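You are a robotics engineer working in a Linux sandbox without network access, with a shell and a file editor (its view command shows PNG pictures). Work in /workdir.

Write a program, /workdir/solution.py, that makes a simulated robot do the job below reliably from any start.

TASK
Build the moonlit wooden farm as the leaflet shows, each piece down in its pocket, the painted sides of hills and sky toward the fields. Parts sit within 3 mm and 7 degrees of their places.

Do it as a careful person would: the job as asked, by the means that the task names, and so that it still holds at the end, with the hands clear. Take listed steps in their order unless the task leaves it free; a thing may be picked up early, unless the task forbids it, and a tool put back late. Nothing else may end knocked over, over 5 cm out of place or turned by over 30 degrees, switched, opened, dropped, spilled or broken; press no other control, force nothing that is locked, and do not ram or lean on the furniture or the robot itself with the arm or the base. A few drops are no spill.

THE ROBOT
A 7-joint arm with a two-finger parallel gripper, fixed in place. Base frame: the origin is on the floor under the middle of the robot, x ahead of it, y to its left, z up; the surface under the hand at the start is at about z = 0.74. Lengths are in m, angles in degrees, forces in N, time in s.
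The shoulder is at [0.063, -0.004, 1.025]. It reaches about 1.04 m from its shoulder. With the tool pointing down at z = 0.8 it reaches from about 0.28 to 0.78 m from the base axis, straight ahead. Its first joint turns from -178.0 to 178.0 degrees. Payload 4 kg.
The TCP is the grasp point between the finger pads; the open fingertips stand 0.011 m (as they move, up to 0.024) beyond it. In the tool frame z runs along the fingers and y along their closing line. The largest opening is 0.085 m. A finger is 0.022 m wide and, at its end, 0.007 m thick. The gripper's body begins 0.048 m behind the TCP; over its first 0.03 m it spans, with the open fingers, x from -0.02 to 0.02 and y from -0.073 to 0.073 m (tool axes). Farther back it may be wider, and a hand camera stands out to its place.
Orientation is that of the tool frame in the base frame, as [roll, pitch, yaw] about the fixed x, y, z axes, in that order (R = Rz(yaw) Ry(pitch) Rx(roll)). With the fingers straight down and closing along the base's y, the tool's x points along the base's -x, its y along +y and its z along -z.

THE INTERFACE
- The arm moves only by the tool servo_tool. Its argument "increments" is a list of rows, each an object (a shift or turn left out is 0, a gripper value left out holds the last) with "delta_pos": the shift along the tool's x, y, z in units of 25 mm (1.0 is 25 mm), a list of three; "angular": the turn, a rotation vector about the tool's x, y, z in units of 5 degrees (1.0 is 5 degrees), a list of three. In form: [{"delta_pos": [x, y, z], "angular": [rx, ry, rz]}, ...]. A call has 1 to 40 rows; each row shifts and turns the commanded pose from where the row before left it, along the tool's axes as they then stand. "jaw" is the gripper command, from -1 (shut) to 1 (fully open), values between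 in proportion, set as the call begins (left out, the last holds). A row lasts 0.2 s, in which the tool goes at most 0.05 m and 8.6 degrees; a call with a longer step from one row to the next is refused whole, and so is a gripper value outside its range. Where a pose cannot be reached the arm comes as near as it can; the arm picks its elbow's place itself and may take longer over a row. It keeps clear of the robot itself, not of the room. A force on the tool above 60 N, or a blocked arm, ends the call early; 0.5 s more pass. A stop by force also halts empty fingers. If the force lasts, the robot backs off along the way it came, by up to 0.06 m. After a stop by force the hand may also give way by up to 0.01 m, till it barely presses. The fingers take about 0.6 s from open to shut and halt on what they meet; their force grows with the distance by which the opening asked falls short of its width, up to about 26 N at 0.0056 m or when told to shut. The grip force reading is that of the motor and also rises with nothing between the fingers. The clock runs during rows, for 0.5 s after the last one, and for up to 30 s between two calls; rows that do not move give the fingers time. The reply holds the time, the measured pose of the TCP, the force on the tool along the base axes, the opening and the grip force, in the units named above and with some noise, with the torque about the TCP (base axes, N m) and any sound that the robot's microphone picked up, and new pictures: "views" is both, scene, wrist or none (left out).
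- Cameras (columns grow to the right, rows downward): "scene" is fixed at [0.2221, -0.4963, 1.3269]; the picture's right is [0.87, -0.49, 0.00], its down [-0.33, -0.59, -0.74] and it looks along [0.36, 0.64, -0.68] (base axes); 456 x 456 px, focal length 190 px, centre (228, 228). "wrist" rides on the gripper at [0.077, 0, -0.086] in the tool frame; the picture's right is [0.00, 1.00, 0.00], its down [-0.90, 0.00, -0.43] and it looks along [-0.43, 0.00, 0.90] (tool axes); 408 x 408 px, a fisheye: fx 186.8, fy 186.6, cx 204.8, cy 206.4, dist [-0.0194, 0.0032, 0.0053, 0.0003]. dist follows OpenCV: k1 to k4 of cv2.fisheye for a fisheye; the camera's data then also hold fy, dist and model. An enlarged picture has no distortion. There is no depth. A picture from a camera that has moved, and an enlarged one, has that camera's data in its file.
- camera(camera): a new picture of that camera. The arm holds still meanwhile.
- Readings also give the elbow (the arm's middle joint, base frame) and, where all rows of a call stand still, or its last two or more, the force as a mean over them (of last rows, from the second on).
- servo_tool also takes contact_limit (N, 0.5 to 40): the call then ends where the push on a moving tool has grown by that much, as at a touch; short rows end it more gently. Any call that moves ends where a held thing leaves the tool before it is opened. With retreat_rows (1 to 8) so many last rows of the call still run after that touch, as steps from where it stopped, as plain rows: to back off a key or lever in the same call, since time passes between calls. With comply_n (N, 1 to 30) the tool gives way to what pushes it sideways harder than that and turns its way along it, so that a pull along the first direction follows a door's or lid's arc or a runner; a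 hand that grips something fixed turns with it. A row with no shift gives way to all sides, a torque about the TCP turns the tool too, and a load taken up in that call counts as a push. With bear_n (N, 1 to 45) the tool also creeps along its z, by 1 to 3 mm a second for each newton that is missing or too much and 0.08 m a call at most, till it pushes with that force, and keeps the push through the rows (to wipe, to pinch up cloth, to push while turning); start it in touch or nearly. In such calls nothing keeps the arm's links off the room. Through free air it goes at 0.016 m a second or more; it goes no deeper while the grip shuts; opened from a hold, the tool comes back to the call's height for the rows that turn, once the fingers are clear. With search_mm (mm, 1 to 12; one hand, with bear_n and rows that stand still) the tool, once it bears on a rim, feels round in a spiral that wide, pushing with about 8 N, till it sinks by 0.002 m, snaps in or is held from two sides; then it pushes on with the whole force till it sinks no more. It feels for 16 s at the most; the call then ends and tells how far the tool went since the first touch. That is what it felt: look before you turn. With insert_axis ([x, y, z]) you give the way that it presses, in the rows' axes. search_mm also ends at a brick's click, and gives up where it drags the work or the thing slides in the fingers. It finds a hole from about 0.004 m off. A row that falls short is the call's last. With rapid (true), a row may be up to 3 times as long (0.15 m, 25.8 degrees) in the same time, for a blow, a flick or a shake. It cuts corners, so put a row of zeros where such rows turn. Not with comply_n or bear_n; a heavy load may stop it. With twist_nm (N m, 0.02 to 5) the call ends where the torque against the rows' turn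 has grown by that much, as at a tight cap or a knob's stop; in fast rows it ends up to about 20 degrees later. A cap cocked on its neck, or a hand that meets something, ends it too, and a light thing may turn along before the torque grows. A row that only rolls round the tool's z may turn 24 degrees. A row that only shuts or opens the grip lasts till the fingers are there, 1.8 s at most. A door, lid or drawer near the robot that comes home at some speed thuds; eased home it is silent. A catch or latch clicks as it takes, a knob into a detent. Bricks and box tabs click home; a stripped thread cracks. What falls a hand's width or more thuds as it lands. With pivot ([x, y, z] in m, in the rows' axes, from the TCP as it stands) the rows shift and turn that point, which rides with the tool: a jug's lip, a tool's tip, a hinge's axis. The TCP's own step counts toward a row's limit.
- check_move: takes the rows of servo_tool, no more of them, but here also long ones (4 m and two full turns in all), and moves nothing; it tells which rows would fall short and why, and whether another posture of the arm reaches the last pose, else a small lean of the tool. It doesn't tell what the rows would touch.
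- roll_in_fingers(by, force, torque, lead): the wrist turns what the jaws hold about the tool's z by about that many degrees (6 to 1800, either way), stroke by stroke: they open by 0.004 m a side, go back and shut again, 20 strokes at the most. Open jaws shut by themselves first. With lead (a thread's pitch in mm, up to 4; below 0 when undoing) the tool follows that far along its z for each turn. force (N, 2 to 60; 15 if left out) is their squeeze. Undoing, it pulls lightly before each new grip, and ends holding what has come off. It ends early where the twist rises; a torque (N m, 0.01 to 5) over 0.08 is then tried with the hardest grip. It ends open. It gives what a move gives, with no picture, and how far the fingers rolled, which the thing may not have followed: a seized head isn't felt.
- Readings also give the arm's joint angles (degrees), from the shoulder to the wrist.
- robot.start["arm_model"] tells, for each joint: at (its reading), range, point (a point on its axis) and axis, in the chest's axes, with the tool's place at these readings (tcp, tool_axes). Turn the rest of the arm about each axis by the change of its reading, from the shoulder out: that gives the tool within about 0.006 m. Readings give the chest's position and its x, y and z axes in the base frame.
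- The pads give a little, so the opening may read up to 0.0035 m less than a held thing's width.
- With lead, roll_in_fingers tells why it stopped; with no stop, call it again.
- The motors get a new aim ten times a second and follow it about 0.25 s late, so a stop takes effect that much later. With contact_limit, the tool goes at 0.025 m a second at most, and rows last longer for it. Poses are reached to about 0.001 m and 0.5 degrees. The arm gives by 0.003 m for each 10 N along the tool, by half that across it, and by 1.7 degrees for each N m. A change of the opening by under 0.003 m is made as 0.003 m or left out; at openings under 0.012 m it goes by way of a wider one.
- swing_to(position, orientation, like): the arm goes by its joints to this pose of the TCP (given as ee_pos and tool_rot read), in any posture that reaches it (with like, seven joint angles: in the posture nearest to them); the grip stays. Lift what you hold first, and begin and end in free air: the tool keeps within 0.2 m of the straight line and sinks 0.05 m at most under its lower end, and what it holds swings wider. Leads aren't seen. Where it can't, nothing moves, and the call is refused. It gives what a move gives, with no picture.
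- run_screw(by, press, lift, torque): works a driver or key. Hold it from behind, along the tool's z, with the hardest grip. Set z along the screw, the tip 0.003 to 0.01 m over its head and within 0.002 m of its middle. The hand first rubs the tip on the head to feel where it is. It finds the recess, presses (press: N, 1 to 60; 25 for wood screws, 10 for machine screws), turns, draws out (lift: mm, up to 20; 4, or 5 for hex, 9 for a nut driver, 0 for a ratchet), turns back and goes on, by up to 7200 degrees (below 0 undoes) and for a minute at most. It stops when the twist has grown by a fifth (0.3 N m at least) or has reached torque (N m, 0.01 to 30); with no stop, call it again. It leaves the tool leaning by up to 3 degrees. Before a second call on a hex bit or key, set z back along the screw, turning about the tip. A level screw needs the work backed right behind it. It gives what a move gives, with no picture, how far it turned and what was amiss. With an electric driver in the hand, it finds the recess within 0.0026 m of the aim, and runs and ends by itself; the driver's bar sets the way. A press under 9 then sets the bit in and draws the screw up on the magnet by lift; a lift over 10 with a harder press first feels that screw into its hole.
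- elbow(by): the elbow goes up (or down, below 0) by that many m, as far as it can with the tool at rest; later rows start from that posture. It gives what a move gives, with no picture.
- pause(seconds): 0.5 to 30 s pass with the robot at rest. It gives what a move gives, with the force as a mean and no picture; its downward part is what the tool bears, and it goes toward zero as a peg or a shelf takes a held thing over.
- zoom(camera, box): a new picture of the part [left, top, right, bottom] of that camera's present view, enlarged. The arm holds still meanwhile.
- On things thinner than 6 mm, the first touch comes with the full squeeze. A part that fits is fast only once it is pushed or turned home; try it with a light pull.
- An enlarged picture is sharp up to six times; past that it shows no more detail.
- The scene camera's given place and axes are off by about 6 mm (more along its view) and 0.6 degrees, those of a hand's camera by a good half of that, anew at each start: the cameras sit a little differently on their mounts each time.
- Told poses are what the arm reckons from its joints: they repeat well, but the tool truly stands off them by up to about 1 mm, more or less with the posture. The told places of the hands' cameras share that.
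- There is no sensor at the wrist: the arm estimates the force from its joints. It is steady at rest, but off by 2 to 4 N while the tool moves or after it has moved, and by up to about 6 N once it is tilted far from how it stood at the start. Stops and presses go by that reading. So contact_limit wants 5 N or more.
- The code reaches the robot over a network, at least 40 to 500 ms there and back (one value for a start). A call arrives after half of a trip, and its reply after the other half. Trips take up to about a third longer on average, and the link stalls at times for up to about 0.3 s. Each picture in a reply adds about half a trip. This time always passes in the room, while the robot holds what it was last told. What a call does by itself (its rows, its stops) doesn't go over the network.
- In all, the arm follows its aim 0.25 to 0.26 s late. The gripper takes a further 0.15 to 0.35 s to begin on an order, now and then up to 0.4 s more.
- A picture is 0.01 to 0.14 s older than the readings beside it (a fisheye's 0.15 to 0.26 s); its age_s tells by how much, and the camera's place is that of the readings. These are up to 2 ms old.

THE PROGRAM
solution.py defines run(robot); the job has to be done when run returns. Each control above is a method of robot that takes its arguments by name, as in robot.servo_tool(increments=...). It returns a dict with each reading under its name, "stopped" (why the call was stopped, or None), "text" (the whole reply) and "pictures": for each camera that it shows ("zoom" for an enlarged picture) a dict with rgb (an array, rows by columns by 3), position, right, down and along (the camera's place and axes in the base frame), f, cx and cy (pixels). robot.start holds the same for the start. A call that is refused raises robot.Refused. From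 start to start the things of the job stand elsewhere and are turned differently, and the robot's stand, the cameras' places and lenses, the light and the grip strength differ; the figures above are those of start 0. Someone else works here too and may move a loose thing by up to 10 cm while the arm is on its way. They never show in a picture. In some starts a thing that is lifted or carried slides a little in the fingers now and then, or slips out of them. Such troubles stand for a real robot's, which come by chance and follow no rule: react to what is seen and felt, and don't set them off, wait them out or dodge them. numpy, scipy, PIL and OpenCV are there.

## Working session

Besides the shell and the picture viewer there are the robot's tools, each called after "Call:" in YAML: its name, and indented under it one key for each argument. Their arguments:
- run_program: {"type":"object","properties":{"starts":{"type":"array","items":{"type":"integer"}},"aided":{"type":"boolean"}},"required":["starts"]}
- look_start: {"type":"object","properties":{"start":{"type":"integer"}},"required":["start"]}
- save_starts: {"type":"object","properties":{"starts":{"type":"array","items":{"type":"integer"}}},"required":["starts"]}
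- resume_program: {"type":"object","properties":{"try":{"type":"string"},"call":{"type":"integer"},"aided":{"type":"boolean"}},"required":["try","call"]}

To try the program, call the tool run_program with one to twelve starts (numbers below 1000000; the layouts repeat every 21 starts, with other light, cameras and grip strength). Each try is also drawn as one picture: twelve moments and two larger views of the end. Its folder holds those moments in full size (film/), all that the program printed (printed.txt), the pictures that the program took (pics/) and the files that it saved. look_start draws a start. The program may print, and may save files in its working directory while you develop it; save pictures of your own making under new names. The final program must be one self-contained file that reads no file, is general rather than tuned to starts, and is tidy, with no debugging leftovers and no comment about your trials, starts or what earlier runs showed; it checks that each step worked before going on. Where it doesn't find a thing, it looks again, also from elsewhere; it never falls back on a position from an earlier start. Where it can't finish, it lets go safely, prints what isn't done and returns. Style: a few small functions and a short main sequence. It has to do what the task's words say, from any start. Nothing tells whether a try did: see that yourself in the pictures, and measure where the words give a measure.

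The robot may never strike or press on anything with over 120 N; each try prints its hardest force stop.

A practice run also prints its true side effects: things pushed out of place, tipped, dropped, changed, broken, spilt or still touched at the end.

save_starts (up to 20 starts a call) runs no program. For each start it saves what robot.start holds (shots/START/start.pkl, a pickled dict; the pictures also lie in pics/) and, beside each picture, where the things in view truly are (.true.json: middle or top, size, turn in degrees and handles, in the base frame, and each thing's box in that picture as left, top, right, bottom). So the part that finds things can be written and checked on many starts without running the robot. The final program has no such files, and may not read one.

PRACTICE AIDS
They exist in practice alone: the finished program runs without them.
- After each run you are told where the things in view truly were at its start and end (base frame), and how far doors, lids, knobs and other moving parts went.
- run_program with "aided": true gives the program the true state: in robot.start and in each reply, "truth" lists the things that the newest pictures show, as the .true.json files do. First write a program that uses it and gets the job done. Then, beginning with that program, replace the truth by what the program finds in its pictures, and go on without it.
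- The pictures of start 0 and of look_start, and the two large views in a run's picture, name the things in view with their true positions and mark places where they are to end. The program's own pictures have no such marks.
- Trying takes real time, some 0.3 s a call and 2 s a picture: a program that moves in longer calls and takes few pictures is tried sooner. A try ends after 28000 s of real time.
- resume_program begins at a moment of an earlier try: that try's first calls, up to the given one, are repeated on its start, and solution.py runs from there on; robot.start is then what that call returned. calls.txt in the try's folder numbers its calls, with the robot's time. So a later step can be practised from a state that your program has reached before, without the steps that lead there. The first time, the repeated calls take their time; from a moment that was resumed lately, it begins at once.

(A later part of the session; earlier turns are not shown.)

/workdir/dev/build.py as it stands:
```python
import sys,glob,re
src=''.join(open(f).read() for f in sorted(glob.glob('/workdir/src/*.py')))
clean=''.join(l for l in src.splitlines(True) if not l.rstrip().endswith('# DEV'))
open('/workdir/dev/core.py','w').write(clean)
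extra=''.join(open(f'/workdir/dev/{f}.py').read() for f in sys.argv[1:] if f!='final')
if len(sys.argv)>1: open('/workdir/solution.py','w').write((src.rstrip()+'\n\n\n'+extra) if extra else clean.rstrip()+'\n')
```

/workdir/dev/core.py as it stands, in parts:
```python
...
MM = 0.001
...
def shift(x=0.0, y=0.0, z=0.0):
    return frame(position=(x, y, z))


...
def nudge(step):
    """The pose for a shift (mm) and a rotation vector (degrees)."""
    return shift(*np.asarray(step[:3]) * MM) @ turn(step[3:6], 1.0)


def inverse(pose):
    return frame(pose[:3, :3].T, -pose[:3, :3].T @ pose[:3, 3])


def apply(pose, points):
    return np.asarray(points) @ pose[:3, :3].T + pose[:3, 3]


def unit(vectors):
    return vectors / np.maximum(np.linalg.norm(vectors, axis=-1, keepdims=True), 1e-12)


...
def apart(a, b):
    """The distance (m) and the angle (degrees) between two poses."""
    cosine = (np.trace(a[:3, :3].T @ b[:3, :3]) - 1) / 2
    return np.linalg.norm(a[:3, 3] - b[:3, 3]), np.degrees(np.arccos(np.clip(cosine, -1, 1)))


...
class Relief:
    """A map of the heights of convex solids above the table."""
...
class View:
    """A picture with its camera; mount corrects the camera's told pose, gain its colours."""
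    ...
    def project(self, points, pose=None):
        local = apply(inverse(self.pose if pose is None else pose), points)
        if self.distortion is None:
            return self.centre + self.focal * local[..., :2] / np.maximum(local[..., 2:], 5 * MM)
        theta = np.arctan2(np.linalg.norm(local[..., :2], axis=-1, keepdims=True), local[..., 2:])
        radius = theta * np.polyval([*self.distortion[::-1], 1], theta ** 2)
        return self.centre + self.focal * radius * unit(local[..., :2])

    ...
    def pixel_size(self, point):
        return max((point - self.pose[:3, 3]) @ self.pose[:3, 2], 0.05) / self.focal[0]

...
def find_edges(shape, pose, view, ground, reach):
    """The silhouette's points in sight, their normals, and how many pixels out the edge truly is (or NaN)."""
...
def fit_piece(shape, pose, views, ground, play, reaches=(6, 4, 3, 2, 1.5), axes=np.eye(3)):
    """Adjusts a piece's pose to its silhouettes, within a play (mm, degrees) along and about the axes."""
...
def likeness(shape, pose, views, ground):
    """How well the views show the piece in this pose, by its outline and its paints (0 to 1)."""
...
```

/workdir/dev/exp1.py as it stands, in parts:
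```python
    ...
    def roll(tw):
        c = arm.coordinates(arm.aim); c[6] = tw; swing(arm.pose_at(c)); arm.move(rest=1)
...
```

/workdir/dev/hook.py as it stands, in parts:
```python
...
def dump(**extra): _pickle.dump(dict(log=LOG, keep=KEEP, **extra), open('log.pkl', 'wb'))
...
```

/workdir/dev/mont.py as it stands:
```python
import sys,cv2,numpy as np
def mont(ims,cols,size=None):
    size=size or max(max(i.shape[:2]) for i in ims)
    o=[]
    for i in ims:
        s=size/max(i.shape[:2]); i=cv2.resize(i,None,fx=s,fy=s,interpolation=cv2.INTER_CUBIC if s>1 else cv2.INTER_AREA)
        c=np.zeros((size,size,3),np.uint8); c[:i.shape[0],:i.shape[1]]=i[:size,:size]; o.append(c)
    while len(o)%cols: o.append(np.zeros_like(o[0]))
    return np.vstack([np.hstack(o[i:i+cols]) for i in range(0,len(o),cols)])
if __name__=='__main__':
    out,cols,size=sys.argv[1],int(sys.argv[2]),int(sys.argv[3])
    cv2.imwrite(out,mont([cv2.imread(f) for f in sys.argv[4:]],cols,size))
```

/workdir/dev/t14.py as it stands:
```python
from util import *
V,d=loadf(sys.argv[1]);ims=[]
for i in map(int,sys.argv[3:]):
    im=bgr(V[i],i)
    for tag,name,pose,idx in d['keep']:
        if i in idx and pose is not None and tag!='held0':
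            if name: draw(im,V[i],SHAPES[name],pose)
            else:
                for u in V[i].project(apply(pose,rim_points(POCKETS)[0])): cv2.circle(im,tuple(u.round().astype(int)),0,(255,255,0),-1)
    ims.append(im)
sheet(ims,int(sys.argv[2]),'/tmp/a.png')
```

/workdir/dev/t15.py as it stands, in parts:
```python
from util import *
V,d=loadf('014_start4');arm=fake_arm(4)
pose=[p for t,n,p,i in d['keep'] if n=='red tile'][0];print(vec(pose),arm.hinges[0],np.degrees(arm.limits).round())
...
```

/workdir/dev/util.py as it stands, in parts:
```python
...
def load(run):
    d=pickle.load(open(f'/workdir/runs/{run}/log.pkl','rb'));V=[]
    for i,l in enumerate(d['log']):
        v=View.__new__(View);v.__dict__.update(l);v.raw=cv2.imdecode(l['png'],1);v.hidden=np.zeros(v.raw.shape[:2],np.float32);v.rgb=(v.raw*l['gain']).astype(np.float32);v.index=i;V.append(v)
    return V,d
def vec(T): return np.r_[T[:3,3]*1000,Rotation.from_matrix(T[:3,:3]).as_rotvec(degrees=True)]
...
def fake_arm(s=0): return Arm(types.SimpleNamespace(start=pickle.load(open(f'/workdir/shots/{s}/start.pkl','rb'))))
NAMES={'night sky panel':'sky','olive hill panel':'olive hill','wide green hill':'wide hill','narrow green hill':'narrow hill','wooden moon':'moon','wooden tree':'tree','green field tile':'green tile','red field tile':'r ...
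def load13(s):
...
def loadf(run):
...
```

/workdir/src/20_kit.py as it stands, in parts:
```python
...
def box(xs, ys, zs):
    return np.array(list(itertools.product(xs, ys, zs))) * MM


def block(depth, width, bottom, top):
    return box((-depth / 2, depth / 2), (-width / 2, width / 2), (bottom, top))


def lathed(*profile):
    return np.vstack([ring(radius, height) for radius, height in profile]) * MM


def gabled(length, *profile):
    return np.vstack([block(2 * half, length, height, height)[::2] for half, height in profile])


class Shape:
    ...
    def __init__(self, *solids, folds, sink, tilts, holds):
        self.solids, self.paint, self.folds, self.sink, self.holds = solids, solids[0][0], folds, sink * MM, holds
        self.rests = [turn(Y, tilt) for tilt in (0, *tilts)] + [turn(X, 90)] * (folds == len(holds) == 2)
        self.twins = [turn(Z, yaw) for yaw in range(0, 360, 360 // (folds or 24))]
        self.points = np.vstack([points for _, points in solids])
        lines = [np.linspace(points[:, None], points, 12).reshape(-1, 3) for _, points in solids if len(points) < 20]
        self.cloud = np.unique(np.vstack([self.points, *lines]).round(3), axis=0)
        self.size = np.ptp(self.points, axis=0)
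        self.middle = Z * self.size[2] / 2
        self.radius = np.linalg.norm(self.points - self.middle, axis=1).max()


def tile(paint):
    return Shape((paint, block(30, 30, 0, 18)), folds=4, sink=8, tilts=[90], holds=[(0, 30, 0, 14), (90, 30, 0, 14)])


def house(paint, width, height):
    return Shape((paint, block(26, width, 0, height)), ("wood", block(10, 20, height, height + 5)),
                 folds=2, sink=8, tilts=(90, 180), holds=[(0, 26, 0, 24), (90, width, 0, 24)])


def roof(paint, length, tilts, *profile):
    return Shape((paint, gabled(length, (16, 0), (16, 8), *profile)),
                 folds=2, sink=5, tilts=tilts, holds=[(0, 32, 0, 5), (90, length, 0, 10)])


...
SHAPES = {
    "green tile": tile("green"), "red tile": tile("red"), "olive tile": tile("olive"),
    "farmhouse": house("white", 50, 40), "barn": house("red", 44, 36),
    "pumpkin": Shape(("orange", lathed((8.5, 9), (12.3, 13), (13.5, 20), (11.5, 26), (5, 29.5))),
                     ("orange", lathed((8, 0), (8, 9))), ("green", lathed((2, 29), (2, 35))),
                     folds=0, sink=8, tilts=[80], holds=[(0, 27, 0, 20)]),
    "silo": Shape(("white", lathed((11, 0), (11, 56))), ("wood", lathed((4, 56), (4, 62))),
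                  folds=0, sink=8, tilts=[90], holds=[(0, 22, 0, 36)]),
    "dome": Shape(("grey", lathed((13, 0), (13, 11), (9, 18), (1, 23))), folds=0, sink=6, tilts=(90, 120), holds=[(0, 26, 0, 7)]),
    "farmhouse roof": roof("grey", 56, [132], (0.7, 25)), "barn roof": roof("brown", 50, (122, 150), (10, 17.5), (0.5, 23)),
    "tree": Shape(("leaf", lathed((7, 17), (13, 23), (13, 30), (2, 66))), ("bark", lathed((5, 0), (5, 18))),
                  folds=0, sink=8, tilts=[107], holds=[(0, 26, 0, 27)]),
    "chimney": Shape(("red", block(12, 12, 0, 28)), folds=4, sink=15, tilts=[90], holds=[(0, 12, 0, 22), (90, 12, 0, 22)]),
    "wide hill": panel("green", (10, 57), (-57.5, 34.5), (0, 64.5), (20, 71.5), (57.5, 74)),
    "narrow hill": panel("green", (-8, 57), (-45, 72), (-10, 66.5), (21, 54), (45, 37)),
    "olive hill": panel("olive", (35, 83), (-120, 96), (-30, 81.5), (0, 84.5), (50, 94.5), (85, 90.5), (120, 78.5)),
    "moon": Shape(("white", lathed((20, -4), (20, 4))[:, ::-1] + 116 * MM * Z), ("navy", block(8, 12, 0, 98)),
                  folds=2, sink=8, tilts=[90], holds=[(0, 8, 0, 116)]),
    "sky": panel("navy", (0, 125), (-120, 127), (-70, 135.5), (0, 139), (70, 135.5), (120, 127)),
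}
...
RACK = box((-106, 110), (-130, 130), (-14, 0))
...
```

View /tmp/a.png

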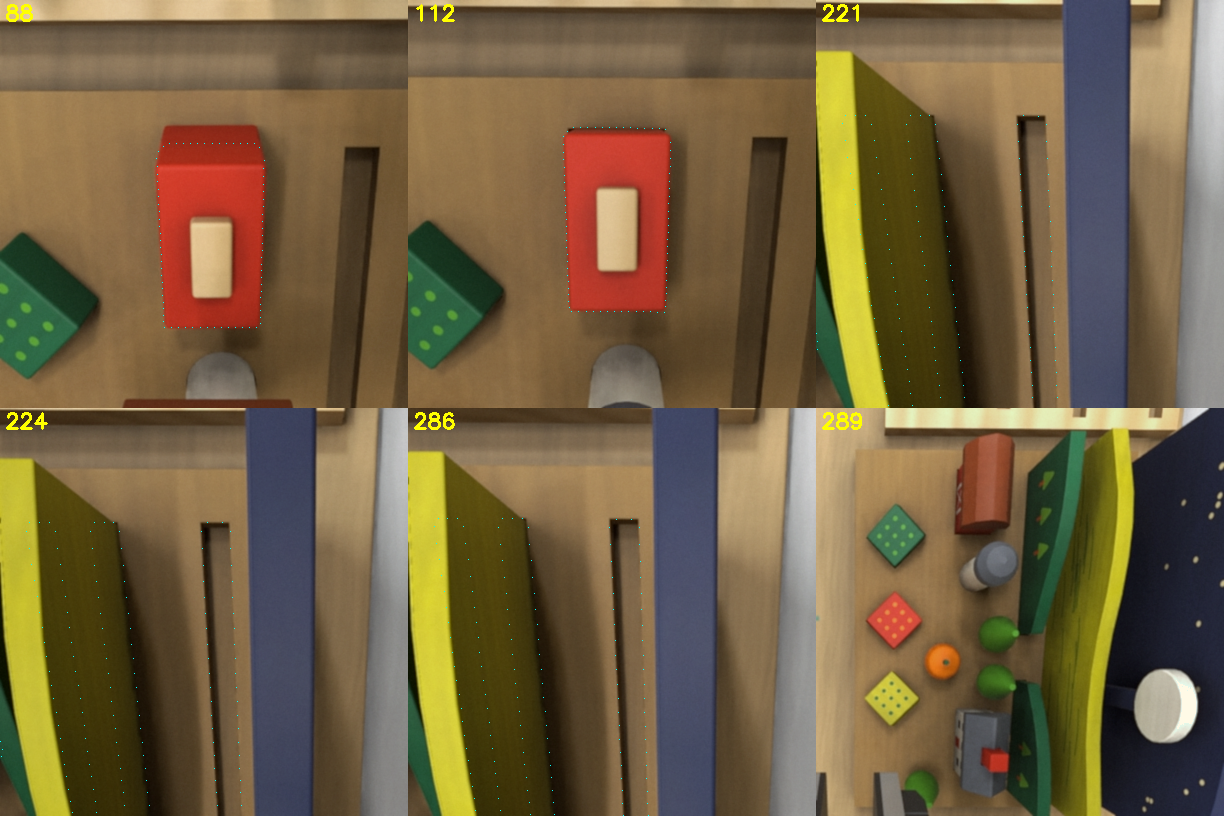

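```bash
cd /workdir
cd dev; cat > cal_shapes.py <<'E'
from util import *
import os
def bev(d,w,b,t,c): return np.vstack([block(d-2*c*i,w-2*c*j,b+c*k,t-c*k) for i,j,k in 1-np.eye(3)])
def pan(t,ys,tops): 
    posts=[box((-t/2,t/2),[y],(0,h)) for y,h in zip(ys,tops)];return [np.vstack(p) for p in zip(posts,posts[1:])]
M={'tile':([30,18,.5],lambda p:[bev(p[0],p[0],0,p[1],p[2])]),
'farmhouse':([26,50,40,.5],lambda p:[bev(p[0],p[1],0,p[2],p[3])]),
'barn':([26,44,36,.5],lambda p:[bev(p[0],p[1],0,p[2],p[3])]),
'chimney':([12,28,.5],lambda p:[bev(p[0],p[0],0,p[1],p[2])]),
'silo':([11,56,.5],lambda p:[lathed((p[0]-p[2],0),(p[0],p[2]),(p[0],p[1]-p[2]),(p[0]-p[2],p[1]))]),
'dome':([13,11,9,23,.3],lambda p:[lathed((p[0]-p[4],0),(p[0],p[4]),(p[0],p[1]),(p[2],18),(1,p[3]))]),
'pumpkin':([8.5,12.3,13.5,11.5,29.5,8,35],lambda p:[lathed((p[0],9),(p[1],13),(p[2],20),(p[3],26),(5,p[4])),lathed((p[5],0),(8,9)),lathed((2,29),(2,p[6]))]),
'tree':([7,13,23,30,2,66,5,8],lambda p:[lathed((p[0],17),(p[1],p[2]),(p[1],p[3]),(p[7],48),(p[4],p[5])),lathed((p[6],0),(5,18))]),
'farmhouse roof':([56,16,16,8,25],lambda p:[gabled(p[0],(p[1],0),(p[2],p[3]),(.7,p[4]))]),
'barn roof':([50,16,16,8,17.5,23],lambda p:[gabled(p[0],(p[1],0),(p[2],p[3]),(10,p[4]),(.5,p[5]))]),
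'moon':([20,4,116,8,12],lambda p:[lathed((p[0],-p[1]),(p[0],p[1]))[:,::-1]+p[2]*MM*Z,block(p[3],p[4],0,98)]),
'wide hill':([9,57.5,34.5,64.5,71.5,74],lambda p:pan(p[0],(-p[1],0,20,p[1]),p[2:])),
'narrow hill':([9,45,72,66.5,54,37],lambda p:pan(p[0],(-p[1],-10,21,p[1]),p[2:])),
'olive hill':([9,120,96,81.5,84.5,94.5,90.5,78.5],lambda p:pan(p[0],(-p[1],-30,0,50,85,p[1]),p[2:])),
'sky':([9,120,127,135.5,139],lambda p:pan(p[0],(-p[1],-70,0,70,p[1]),(p[2],p[3],p[4],p[3],p[2]))),
}
def light(v):
    w=View.__new__(View);w.pose,w.focal,w.centre,w.distortion,w.tool=v.pose,v.focal,v.centre,None,v.tool;return w
def edges(shape,pose,v,g):
    pts,n,off=find_edges(shape,pose,v,g,2);ok=~np.isnan(off);return (v.project(apply(pose,pts))+n*off[:,None])[ok]
if not os.path.exists('/tmp/cs.pkl'):
    D={}
    for run in ('014_start4','014_start13','017_start4','017_start13','017_start3'):
        V,d=loadf(run);K=d['keep'];B=[p for t,n,p,i in K if t=='board'][0];cnt={}
        g=Relief([apply(B@shift(.028,.28,-.006),RACK)])
        for k,(t,n,p,i) in enumerate(K):
            if t=='hover' and K[k+1][0]=='held0' and p[2,2]>.999 and cnt.get(n,0)<2:
                cnt[n]=cnt.get(n,0)+1;S=SHAPES[n];h=K[k+1]
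                obs=[(light(V[j]),edges(S,p,V[j],g),None) for j in K[k-1][3]+i]
                hp=fit_piece(S,h[2],[V[j] for j in h[3]],g,(.5,.5,.15,.3,.3,.2),(3,1.5,1),V[h[3][0]].tool[:3,:3])
                if apart(hp,h[2])[0]<1.6*MM: obs+=[(light(V[j]),edges(S,hp,V[j],g),h[2]) for j in h[3]]
                D.setdefault('tile' if 'tile' in n else n,[]).append((run,p,obs))
        del V
    pickle.dump(D,open('/tmp/cs.pkl','wb'))
D=pickle.load(open('/tmp/cs.pkl','rb'))
def dist(solids,pose,v,px):
    out=[]
    for c in solids:
        q=v.project(apply(pose,c));o=cv2.convexHull(q.astype(np.float32),returnPoints=False).ravel();q=q[o]
        n=unit((np.roll(q,-1,0)-q)[:,::-1]*(1,-1));out.append((px@n.T-(n*q).sum(1)).max(1))
    return np.min(out,0)*v.pixel_size(pose[:3,3])*1000
for name in sys.argv[1:] or M:
    p0,f=M[name];inst=D[name][:10];n=len(p0)
    def parts(x):
        solids=f(x[:n]);r=[]
        for k,(run,p,obs) in enumerate(inst):
            s=x[n+6*k:n+6*k+6];dl=nudge([*s[:3],0,0,s[3]])
            for v,px,h in obs:
                pose=p@dl if h is None else shift(*v.tool[:3,:2]@s[4:6]*MM)@h@dl
                r.append((h is not None,dist(solids,pose,v,px)))
            r.append((None,np.array([s[4]*3,s[3]*.01])))
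        return r
    res=lambda x:np.concatenate([r for _,r in parts(x)]+[(x[:n]-p0)*.3])
    x=least_squares(res,np.r_[p0,np.zeros(6*len(inst))],loss='cauchy',f_scale=.3,max_nfev=12,diff_step=None).x
    P=parts(x);S=x[n:].reshape(-1,6)
    print(name,len(inst),p0,'->',x[:n],'mad %.2f held %.2f'%tuple(np.median(np.abs(np.concatenate([r for h,r in P if h is q]))) for q in(False,True)),'dz %.2f'%S[:,2].mean(),'hx',S[:,4].round(1),flush=True)
E
OMP_NUM_THREADS=1 timeout 560 python3 cal_shapes.py
```

```text
tile 10 [30, 18, 0.5] -> [29.78 18.19  0.88] mad 0.09 held 0.06 dz 0.16 hx [-0.7 -0.2  0.3  1.   0.1  0.4 -0.  -0.4  0.5 -0.2]
farmhouse 6 [26, 50, 40, 0.5] -> [25.83 49.76 39.98  0.81] mad 0.10 held 0.05 dz 0.38 hx [ 0.4 -0.1  0.   0.3  0.7  0.3]
barn 6 [26, 44, 36, 0.5] -> [25.85 43.83 36.2   0.92] mad 0.08 held 0.09 dz 0.20 hx [ 0.7  0.   0.   0.3 -0.   0.1]
chimney 5 [12, 28, 0.5] -> [11.84 27.86  0.75] mad 0.10 held 0.06 dz 0.43 hx [-0.2  0.  -0.   0.6 -0.2]
silo 6 [11, 56, 0.5] -> [11.02 55.38  0.91] mad 0.10 held 0.08 dz 1.11 hx [ 0.7 -0.   0.3 -0.5  0.5  0.7]
dome 4 [13, 11, 9, 23, 0.3] -> [13.02 10.69  8.81 23.    0.64] mad 0.11 held 0.06 dz -0.04 hx [ 0.1 -0.5 -0.   0.5]
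pumpkin 6 [8.5, 12.3, 13.5, 11.5, 29.5, 8, 35] -> [ 8.5  12.26 13.46 11.73 29.5   7.47 35.  ] mad 0.09 held 0.08 dz -0.41 hx [0.8 0.4 0.2 0.  0.2 0.7]
tree 10 [7, 13, 23, 30, 2, 66, 5, 8] -> [ 7.   12.95 22.77 31.56  1.93 64.76  4.98  7.49] mad 0.13 held 0.12 dz 0.12 hx [ 0.3 -0.1  0.  -0.2  0.1 -0.2 -0.   0.6  0.4  0. ]
farmhouse roof 4 [56, 16, 16, 8, 25] -> [55.48 15.72 16.01  7.75 24.86] mad 0.11 held 0.07 dz 0.10 hx [-0.   0.1  0.  -0.2]
barn roof 6 [50, 16, 16, 8, 17.5, 23] -> [49.56 15.78 16.    7.75 17.76 22.86] mad 0.09 held 0.08 dz -0.10 hx [ 0.9  0.  -0.   0.8 -0.5 -0.8]
moon 6 [20, 4, 116, 8, 12] -> [ 19.69   3.8  114.76   7.81  11.61] mad 0.24 held 0.13 dz 1.46 hx [ 0.   0.  -0.  -0.  -0.2  0.4]
wide hill 6 [9, 57.5, 34.5, 64.5, 71.5, 74] -> [ 8.87 57.31 35.24 65.69 71.76 73.79] mad 0.14 held 0.11 dz -0.10 hx [ 0.   0.4  0.7 -0.  -0.1 -0.2]
narrow hill 4 [9, 45, 72, 66.5, 54, 37] -> [ 8.85 44.85 70.65 65.4  52.44 34.71] mad 0.16 held 0.14 dz 1.36 hx [-0.1  0.   0.   0.1]
olive hill 4 [9, 120, 96, 81.5, 84.5, 94.5, 90.5, 78.5] -> [  9.08 119.72  95.22  79.74  84.13  94.29  90.44  78.68] mad 0.28 held 0.21 dz 0.15 hx [ 0.1  0.3  0.1 -0.5]
sky 6 [9, 120, 127, 135.5, 139] -> [  8.65 119.75 126.06 135.75 138.59] mad 0.26 held 0.26 dz 0.38 hx [ 0.2  0.   0.3 -0.  -0.2  0.1]
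```

```bash
cd /workdir; cat > dev/sum.py <<'E'
import sys,re,glob
for f in sorted(glob.glob(f'/workdir/runs/{sys.argv[1]}*/out.txt')):
    out=[];last=None
    for l in open(f):
        t=l[11:].strip()
        if t.startswith('STEP'):
            if t!=last: out.append([t[5:],''])
            last=t
        elif not out: continue
        elif t.startswith('down'): out[-1][1]+='M' if 'MISS' in t else '.'
        elif 'SLID' in t: out[-1][1]+='s'
        elif 'FREE' in t: out[-1][1]+='f'
        elif 'ASIDE' in t: out[-1][1]+='A'
        elif t.startswith(('FAILED','STOP','SHORT','gone','Traceback','MOVED')): out[-1][1]+=f' <{l[:5].strip()} {t[:64]}> '
        elif t.startswith('inspect') and float(t.split()[-1])>5: out[-1][1]+=f' <moved {t.split()[-1]}> '
    print(f.split('/')[-2],l[:10].strip(),'|',' | '.join(f'{n} {e}' for n,e in out if e!='.')[:int(sys.argv[2]) if sys.argv[2:] else 900])
E
python3 dev/sum.py 017; grep -h -A1 "inhand" runs/017_start13/out.txt runs/017_start3/out.txt | grep SLID | cut -c1-140 | tr -s ' '
```

```text
017_start1 1394 v211 | green tile A.s. | red tile  <263 STOP None [0.3, 0.3, -1.5] []>  <263 SHORT 81.29 0.84 [-30.2, 67.0, -0.8, 2.0, -9.4, 107.8, 72.5]> M <284 STOP None [0.8, -0.2, -1.2] []>  <284 SHORT 11.34 0.16 [-26.3, 72.0, -0.1, 2.4, -9.4, 102.2, 69.1]> M <301 STOP None [0.3, -0.3, -0.8] []>  <301 SHORT 10.32 0.30 [-26.1, 70.4, 5.5, 6.0, -15.0, 100.0, 69.9]> M <325 STOP None [-0.2, -0.5, -1.2] []>  <325 SHORT 9.50 0.47 [-26.0, 71.9, 6.8, 2.1, -16.2, 102.2, 69.0]> M <344 STOP None [-0.3, -0.7, -2.2] []>  <344 SHORT 10.44 0.50 [-26.3, 71.9, 7.7, 2.4, -17.6, 102.2, 68.9]> M <364 STOP None [-0.7, 0.2, -2.1] []>  <364 SHORT 9.81 0.49 [-26.1, 71.5, 11.3, 3.1, -20.9, 101.8, 69.6]> M <382 STOP None [-0.7, -1.1, -1.6] []>  <382 SHORT 9.88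 0.28 [-25.9, 71.3, 11.5, 3.3, -20.9, 101.8, 69.5]> M <395 STOP None [0.0, -0.4, -2.5] []>  <395 SHORT 10.45 0.11 [-26.1, 72.3, 10.8, 1.4, -20.5, 102.8, 69.0]> sM <415 STOP Non
017_start13 1010 v193 | green tile s. | red tile sMMMMMsMMsMMMMMM <298 FAILED the red tile does not go in> .sMMMMMMMM. | olive tile s. | farmhouse s. | barn s. | silo s. | right tree s. | chimney s.
017_start3 854 v163 | green tile sM. | red tile sMMM. | olive tile s. | farmhouse sM. | barn sMM. | silo s. | middle tree sM. | chimney s.
017_start4 1967 v289 | green tile s. | red tile s. | olive tile sM. | farmhouse s. | barn s. | pumpkin  <419 FAILED the fingers met something beside the pumpkin>  <438 FAILED the fingers met something beside the pumpkin> . | barn roof sMMMMMMMMMMM. | middle tree sMMMMsMs. | right tree A.A.sMMMMMMMMM. | chimney s. | moon s. | sky M <1579 SHORT 4.12 0.28 [-6.6, 27.5, -8.2, 94.6, 4.5, 58.4, 86.9]> MMMMMMMMMsMMsM <1778 FAILED the sky does not go in> . <moved 6.35> sMMMMMMs.
 125 v22 inhand 0.69 0.87 SLID foot [-0.6 -0.4 1.5] rot [-0. 2.6 0. ] alt [-0.8 0. 1.4] gap 30.00
 168 v28 inhand 0.70 0.91 SLID foot [1.8 0.1 1.5] rot [-0.1 4.4 0. ] alt [-0.5 0. 1.4] gap 30.00
 214 v38 inhand 0.81 0.92 SLID foot [ 1.7 0.1 -2.1] rot [ 0.1 7.5 -0.1] alt [ 2.2 0. -2.1] gap 30.00
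 238 v42 inhand 0.81 0.91 SLID foot [ 1.2 0. -1.7] rot [ 0.2 4.8 -0.1] alt [ 1.6 0.1 -1.6] gap 30.00
 339 v58 inhand 0.77 0.90 SLID foot [ 0.9 -0.1 1.2] rot [-0. 3.3 -0. ] alt [-0.5 0. 1.1] gap 30.00
 450 v80 inhand 0.78 0.90 SLID foot [-0.2 0.2 1. ] rot [-0.1 3.6 0. ] alt [-0.3 0.1 0.9] gap 30.00
 490 v86 inhand 0.74 0.92 SLID foot [-0.7 -0.6 0.7] rot [ 0.5 -1.9 -0.1] alt [-1.1 0. 0.7] gap 50.20
 522 v92 inhand 0.73 0.88 SLID foot [-1.2 -0.5 0.7] rot [-0. -1.4 0. ] alt [-1. 0. 0.7] gap 43.90
 589 v104 inhand 0.65 0.75 SLID foot [-0.7 -0.7 -0.3] rot [-0.2 -2.9 -0. ] alt [-0.6 -0.1 -0.4] gap 21.50
 807 v143 inhand 0.59 0.81 SLID foot [-0.3 -0.7 4.1] rot [-0.1 -1.3 0. ] alt [-3.3 -0. 3.8] gap 24.80
 839 v149 inhand 0.57 0.72 SLID foot [-0.7 -0.1 0.9] rot [-0.1 -2.6 0. ] alt [-1.2 0.1 0.8] gap 11.90
 128 v22 inhand 0.67 0.86 SLID foot [-0.2 -0.5 0.9] rot [ 0.1 5.4 -0.1] alt [-0.1 -0.1 0.9] gap 30.10
 180 v30 inhand 0.72 0.91 SLID foot [0.1 0.2 0.9] rot [-0.1 2.5 0.1] alt [-0.4 -0.1 0.9] gap 30.10
 236 v42 inhand 0.70 0.91 SLID foot [0.3 0.4 1.4] rot [ 0. 4.7 -0. ] alt [-0.5 -0. 1.3] gap 30.10
 270 v48 inhand 0.71 0.91 SLID foot [-1.2 -0.1 1.3] rot [ 0.1 -0.9 -0. ] alt [-1.3 -0. 1.3] gap 49.90
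 317 v56 inhand 0.74 0.90 SLID foot [-2.1 -0.3 1.8] rot [-0.3 -3.1 0. ] alt [-2.1 -0.1 1.8] gap 25.90
 406 v72 inhand 0.62 0.72 SLID foot [-0.8 -0.6 0.1] rot [ 0.2 -2.7 -0. ] alt [-1.1 -0.1 0. ] gap 22.10
 583 v105 inhand 0.66 0.74 SLID foot [-1.7 0.1 1.3] rot [ 1.5 -1.5 0. ] alt [-1.7 -0.5 1.3] gap 25.30
 668 v119 inhand 0.62 0.82 SLID foot [-1.2 -0.3 0.3] rot [ 0.1 -2.7 -0. ] alt [-0.9 -0.1 0.3] gap 12.00
```

```bash
cd /workdir; ls runs/017_start4 | head; head -3 runs/017_start4/calls.txt | cut -c1-200; grep -n " 41[0-9]\.[0-9]" runs/017_start4/calls.txt | cut -c1-250; grep -v "inhand\|board\|SHORT\|STOP None" runs/017_start1/out.txt | sed -n 28,62p | cut -c1-130 | tr -s ' '; cd dev; OMP_NUM_THREADS=1 python3 t14.py 017_start4 3 53 56 59
```

```text
calls.txt
film
film.png
log.pkl
out.txt
pics
printed.txt
solution.py
1 2.3 s swing_to
2 4.2 s servo_tool
3 13.1 s swing_to
177:177 410.7 s servo_tool
178:178 411.4 s zoom
179:179 413.1 s servo_tool
180:180 417.5 s servo_tool
181:181 418.7 s servo_tool
 412 v67 down n 7 [2.6 0.1] [ 2.1 -0.3 -8.8] [0.2, -0.5, -2.5] j3 10.20 MISS
 429 v70 down n 4 [ 2.3 -0.3] [ 5.3 -0.2 -5.2] [2.6, 1.0, 1.2] j3 9.90 MISS
 452 v73 down n 7 [ 3.1 -0.6] [ 5.5 0.6 -4.9] [3.0, 0.9, -0.8] j3 8.40 MISS
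 476 v76 down n 7 [ 2.2 -0.4] [ 1.9 -0.6 -4.9] [0.0, -1.6, -1.4] j3 16.80 MISS
 491 v79 down n 1 [2.7 0.2] [ 0.7 -0.3 -4.5] [-1.1, 1.3, 1.1] j3 18.20 MISS
 511 v82 down n 6 [2.9 0.3] [ 2.2 1. -9.7] [-0.8, -1.1, 0.5] j3 31.50 MISS
 511 v82 FAILED the sky does not go in
 526 v84 down n 0 [2.5 0.2] [ 3.1 0.1 -3.5] [0.0, -1.2, 0.3] j3 31.10 MISS
 537 v84 down n 4 [ 2.6 -0.3] [ 1.3 0.3 -3.5] [0.5, -1.3, 0.4] j3 30.40 MISS
 553 v84 down n 7 [ 2.6 -1.1] [ 1.4 -0.7 -3.6] [0.5, 0.2, -1.0] j3 29.60 MISS
 564 v84 down n 4 [ 2.2 -0.1] [ 0.7 0.1 -3.7] [0.4, -0.8, -0.3] j3 28.70 MISS
 575 v84 down n 2 [2.3 0. ] [ 1.8 0.1 -3.5] [-0.2, -0.5, 0.7] j3 28.00 MISS
 587 v84 down n 4 [ 2. -0.] [ 2. 0.8 -7.6] [0.0, -0.1, 1.0] j3 28.00 MISS
 599 v84 down n 5 [2.6 0.3] [ 0.6 1.1 -7.6] [0.7, -1.3, 1.4] j3 26.80 MISS
 612 v84 down n 6 [2.1 0. ] [ 1.8 -0.3 -3.1] [-0.5, -0.9, -2.2] j3 25.80 MISS
 631 v84 down n 7 [2. 0.8] [ 0.7 0.3 -3.4] [-0.3, -2.6, 0.0] j3 25.00 MISS
 647 v84 down n 7 [ 2.3 -0. ] [ 1.5 -0. -3.6] [-0.9, 0.0, 0.4] j3 24.40 MISS
 659 v84 down n 5 [2.4 0.4] [ 1.7 0.2 -3.3] [-0.4, -0.2, 1.5] j3 23.60 MISS
 671 v84 down n 5 [2.2 0.1] [ 0.9 1.5 -7.5] [0.0, 0.8, 0.9] j3 23.40 MISS
 679 v84 down n 1 [ 2.6 -0. ] [ 1.1 0.4 -7.5] [0.1, 0.4, 1.2] j3 22.90 MISS
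 680 v84 STEP red tile
 680 v84 SKY BACK
 696 v88 inspect 0.00 0.79 [39.7 8.4 9. ] tilt 88 moved 19.33
 696 v88 FAILED the sky can't be reached
 696 v88 STEP olive tile
 696 v88 SKY BACK
 711 v92 inspect 0.85 0.79 [39.6 8.7 8.6] tilt 88 moved 0.52
 711 v92 FAILED the sky can't be reached
 711 v92 STEP farmhouse
 711 v92 SKY BACK
 719 v96 inspect 0.85 0.79 [39.6 8.8 8.3] tilt 88 moved 0.37
 719 v96 FAILED the sky can't be reached
 719 v96 STEP barn
 719 v96 SKY BACK
 728 v100 inspect 0.87 0.79 [39.7 8.7 8.4] tilt 88 moved 0.24
```

```bash
cd /workdir; cat > dev/ed.py <<'E'
def sub(f,a,b,n=1):
    f='/workdir/src/'+f;s=open(f).read(); assert a in s,(f,a); open(f,'w').write(s.replace(a,b) if n==0 else s.replace(a,b,n))
def between(f,a,b,new):
    f='/workdir/src/'+f;s=open(f).read();i=s.index(a);j=s.index(b,i+1) if b else len(s);open(f,'w').write(s[:i]+new+s[j:])
E
cd dev; python3 - <<'E'
from ed import *
k='20_kit.py'
sub(k,'''def lathed(''','''def bevelled(depth, width, height, bevel=0.9):
    return np.vstack([block(depth - 2 * x, width - 2 * y, z, height - z) for x, y, z in bevel * (1 - np.eye(3))])


def lathed(''')
sub(k,'if len(points) < 20]','if len(points) < 40]')
sub(k,'block(30, 30, 0, 18)','bevelled(29.8, 29.8, 18.1)')
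sub(k,'block(26, width, 0, height)','bevelled(25.8, width - 0.2, height)')
sub(k,'block(12, 12, 0, 28)','bevelled(11.8, 11.8, 28, 0.75)')
sub(k,'lathed((11, 0), (11, 56))','lathed((10, 0), (11, 1), (11, 55), (10, 56))')
sub(k,'lathed((13, 0), (13, 11), (9, 18), (1, 23))','lathed((12.3, 0), (13, 0.7), (13, 10.7), (8.8, 18), (1, 23))')
sub(k,'(11.5, 26)','(11.7, 26)'); sub(k,'lathed((8, 0), (8, 9))','lathed((7.2, 0), (8, 0.8), (8, 9))')
sub(k,'(13, 23), (13, 30), (2, 66)','(13, 22.8), (12.9, 31.5), (1.9, 65)')
sub(k,'gabled(length, (16, 0), (16, 8), *profile)','gabled(length - 0.45, (15.75, 0), (16, 7.8), *profile)')
sub(k,'(0.7, 25)','(0.7, 24.9)'); sub(k,'(10, 17.5), (0.5, 23)','(10, 17.8), (0.5, 22.9)')
sub(k,'(-57.5, 34.5), (0, 64.5), (20, 71.5), (57.5, 74)','(-57.4, 35.2), (0, 65.6), (20, 71.7), (57.4, 73.8)')
sub(k,'(-120, 96), (-30, 81.5), (0, 84.5), (50, 94.5), (85, 90.5), (120, 78.5)','(-119.8, 95.4), (-30, 80), (0, 84.3), (50, 94.4), (85, 90.6), (119.8, 78.8)')
sub(k,'(-120, 127), (-70, 135.5), (0, 139), (70, 135.5), (120, 127)','(-119.8, 126.4), (-70, 136), (0, 139), (70, 136), (119.8, 126.4)')
sub(k,'lathed((20, -4), (20, 4))','lathed((19.7, -3.8), (19.7, 3.8))'); sub(k,'block(8, 12, 0, 98)','block(7.8, 11.7, 0, 98)')
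E
python3 build.py; cat > t16.py <<'E'
from util import *
for run in sys.argv[1:]:
    V,d=loadf(run);K=d['keep'];g=Relief();print(run)
    for k,(t,n,p,i) in enumerate(K):
        if t=='held0' and K[k-1][0]=='hover':
            vs=[V[j] for j in i];S=SHAPES[n];R=vs[0].tool[:3,:3];o=[];sc=[]
            for play,reach in (((.3,.5,.3,.3,.3,.2),(3,1.5,1)),((.1,.5,5,.3,.3,.2),(10,6,3,1.5,1)),((4,.5,4,.5,6,.3),(12,8,5,3,1.5,1))):
                q=fit_piece(S,p,vs,g,play,reach,R);sc.append(likeness(S,q,vs,g))
                f=R.T@(q-p)[:3,3]*1000;o.append('%.2f (%4.1f %4.1f|%4.1f)'%(sc[-1],f[0],f[2],vec(inverse(vs[0].tool)@q@inverse(p)@vs[0].tool)[4]))
            if len(sys.argv)<3 or max(sc)>sc[0]+.04 or sc[0]<.7: print('%-14s'%n,i[0],*o)
E
OMP_NUM_THREADS=1 python3 t16.py 017_start4;OMP_NUM_THREADS=1 python3 t16.py 017_start13 017_start3 014_start13
```

```text
017_start4
green tile     22 0.89 (-0.4 -0.2|-0.0) 0.87 (-0.0 -0.8|-0.0) 0.89 (-0.8  0.2|-1.2)
red tile       28 0.92 ( 0.3  0.2|-0.0) 0.91 ( 0.0  0.7|-0.0) 0.92 ( 0.1  0.4|-1.0)
olive tile     34 0.90 (-0.3 -0.2|-0.0) 0.88 (-0.0 -0.5|-0.0) 0.90 (-0.6  0.1|-0.9)
farmhouse      42 0.89 ( 0.0 -0.0| 0.0) 0.89 ( 0.0 -0.0| 0.0) 0.92 ( 0.4 -0.4| 0.1)
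barn           48 0.92 ( 0.1  0.1| 0.0) 0.92 ( 0.0  0.3| 0.0) 0.92 ( 0.2 -0.0| 0.1)
pumpkin        60 0.86 ( 0.1  0.1|-0.1) 0.87 (-0.0  0.3|-0.1) 0.89 (-0.4  0.5|-1.1)
silo           66 0.81 (-0.7 -0.5|-0.1) 0.80 (-0.1 -1.4|-0.1) 0.82 (-0.6 -0.9|-0.4)
dome           72 0.86 (-0.3 -0.2|-0.0) 0.85 (-0.0 -0.6|-0.0) 0.87 (-0.4  0.1| 0.6)
farmhouse roof 79 0.84 ( 0.1  0.1|-0.0) 0.85 (-0.0  0.2| 0.0) 0.82 (-0.3  0.8| 0.7)
barn roof      86 0.86 ( 0.8  0.6| 0.2) 0.92 ( 0.0  1.8| 0.0) 0.92 ( 0.2  1.5| 0.4)
tree           126 0.87 ( 0.0  0.1|-0.1) 0.87 (-0.1  0.3|-0.1) 0.87 (-0.6  0.8|-0.1)
tree           132 0.84 (-0.2 -0.1| 0.0) 0.83 ( 0.0 -0.4| 0.0) 0.87 (-0.7  0.9| 0.5)
tree           148 0.89 ( 0.3  0.3| 0.1) 0.90 ( 0.0  0.8| 0.0) 0.89 ( 0.6  0.1| 1.2)
tree           152 0.78 (-0.3 -0.4|-0.1) 0.79 ( 0.0 -1.2|-0.0) 0.78 (-0.1 -0.7|-1.4)
tree           156 0.80 ( 0.3  0.2| 0.1) 0.82 ( 0.1  0.7| 0.1) 0.83 ( 0.4  0.4| 0.3)
chimney        180 0.83 (-0.2 -0.1|-0.0) 0.82 (-0.0 -0.4|-0.0) 0.82 (-0.2 -0.4|-0.6)
wide hill      187 0.84 ( 0.0  0.0|-0.0) 0.85 (-0.0  0.2|-0.0) 0.86 (-0.6  0.7|-0.4)
narrow hill    193 0.88 (-0.0  0.2|-0.1) 0.89 (-0.1  0.4|-0.1) 0.89 (-0.4  0.2|-1.9)
olive hill     202 0.88 ( 0.1 -0.0|-0.0) 0.91 (-0.0 -1.6|-0.0) 0.90 ( 0.1 -1.0| 0.1)
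moon           210 0.82 (-0.2 -0.1|-0.1) 0.82 (-0.2 -0.3|-0.1) 0.79 (-0.1 -1.2|-0.5)
sky            219 0.87 ( 0.2 -0.1|-0.0) 0.87 ( 0.0 -0.8| 0.0) 0.88 ( 3.2  2.2| 1.5)
sky            266 0.63 (-0.0 -0.0|-0.1) 0.62 (-0.2 -0.3|-0.1) 0.83 (-0.1  2.8|-1.1)
017_start13
red tile       28 0.86 ( 1.5  1.1| 0.1) 0.64 ( 0.0  3.2|-0.0) 0.92 ( 1.9  0.4|-1.5)
red tile       58 0.86 ( 0.9  0.6| 0.0) 0.73 ( 0.0  1.8|-0.0) 0.92 ( 1.6 -0.4|-1.1)
farmhouse      86 0.89 ( 0.2  0.1| 0.0) 0.86 ( 0.0  0.3| 0.0) 0.93 ( 0.9 -0.4| 0.6)
tree           143 0.61 ( 1.4  1.3| 0.0) 0.87 ( 0.0  4.1|-0.0) 0.86 ( 0.6  3.2|-0.4)
017_start3
tree           105 0.75 (-0.0  0.1|-0.1) 0.75 (-0.1  0.2|-0.1) 0.85 (-0.6  0.7|-0.2)
wide hill      126 0.84 ( 0.0  0.1|-0.0) 0.85 (-0.0  0.2|-0.0) 0.89 (-2.3  1.9|-1.4)
014_start13
farmhouse      128 0.87 (-0.2 -0.2|-0.1) 0.89 (-0.0 -0.6|-0.0) 0.91 (-0.2 -0.5|-0.8)
farmhouse      168 0.87 (-0.4 -0.4|-0.0) 0.92 ( 0.0 -0.9| 0.0) 0.93 ( 0.4 -1.0| 1.0)
barn           188 0.75 ( 0.7  0.4| 0.1) 0.63 ( 0.0  1.3| 0.0) 0.85 ( 1.8 -1.0| 0.0)
barn           192 0.36 ( 0.1  0.0| 0.0) 0.91 ( 0.0  6.6| 0.0) 0.91 ( 0.6  6.3| 1.9)
silo           258 0.48 ( 0.9  0.4| 0.2) 0.49 ( 0.0  2.9| 0.0) 0.54 ( 2.0 -0.2| 1.6)
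silo           262 0.64 ( 0.8  0.5| 0.1) 0.61 ( 0.0  1.5| 0.0) 0.60 ( 0.8  0.5|-0.8)
silo           276 0.42 ( 0.9  0.4| 0.2) 0.42 ( 0.0  3.0| 0.0) 0.49 ( 2.2 -0.7| 1.3)
barn roof      290 0.09 (-0.0  0.0| 0.0) 0.90 ( 0.0  7.5| 0.0) 0.92 ( 0.8  6.4|-0.6)
tree           377 0.82 ( 0.1  0.2|-0.1) 0.81 (-0.1  0.3|-0.1) 0.86 ( 0.0  0.0|-0.5)
tree           425 0.85 ( 0.9  0.9|-0.1) 0.88 (-0.0  2.3|-0.1) 0.89 ( 0.4  1.5|-0.6)
tree           435 0.77 ( 1.3  1.3|-0.1) 0.86 (-0.0  3.3|-0.1) 0.88 ( 0.5  2.5|-0.6)
wide hill      505 0.75 ( 0.4  0.1| 0.0) 0.84 ( 0.1  4.4| 0.1) 0.86 ( 0.9  3.1| 0.9)
moon           572 0.81 (-0.4 -0.2|-0.0) 0.83 (-0.2 -0.8|-0.2) 0.85 (-0.9 -0.6|-0.4)
moon           592 0.70 ( 0.3  0.1| 0.1) 0.82 (-0.2  4.4|-0.1) 0.81 ( 0.5  1.9|-1.1)
sky            605 0.73 (-0.6  0.3| 0.1) 0.86 ( 0.1  2.8| 0.1) 0.83 ( 1.1  2.7| 0.8)
```

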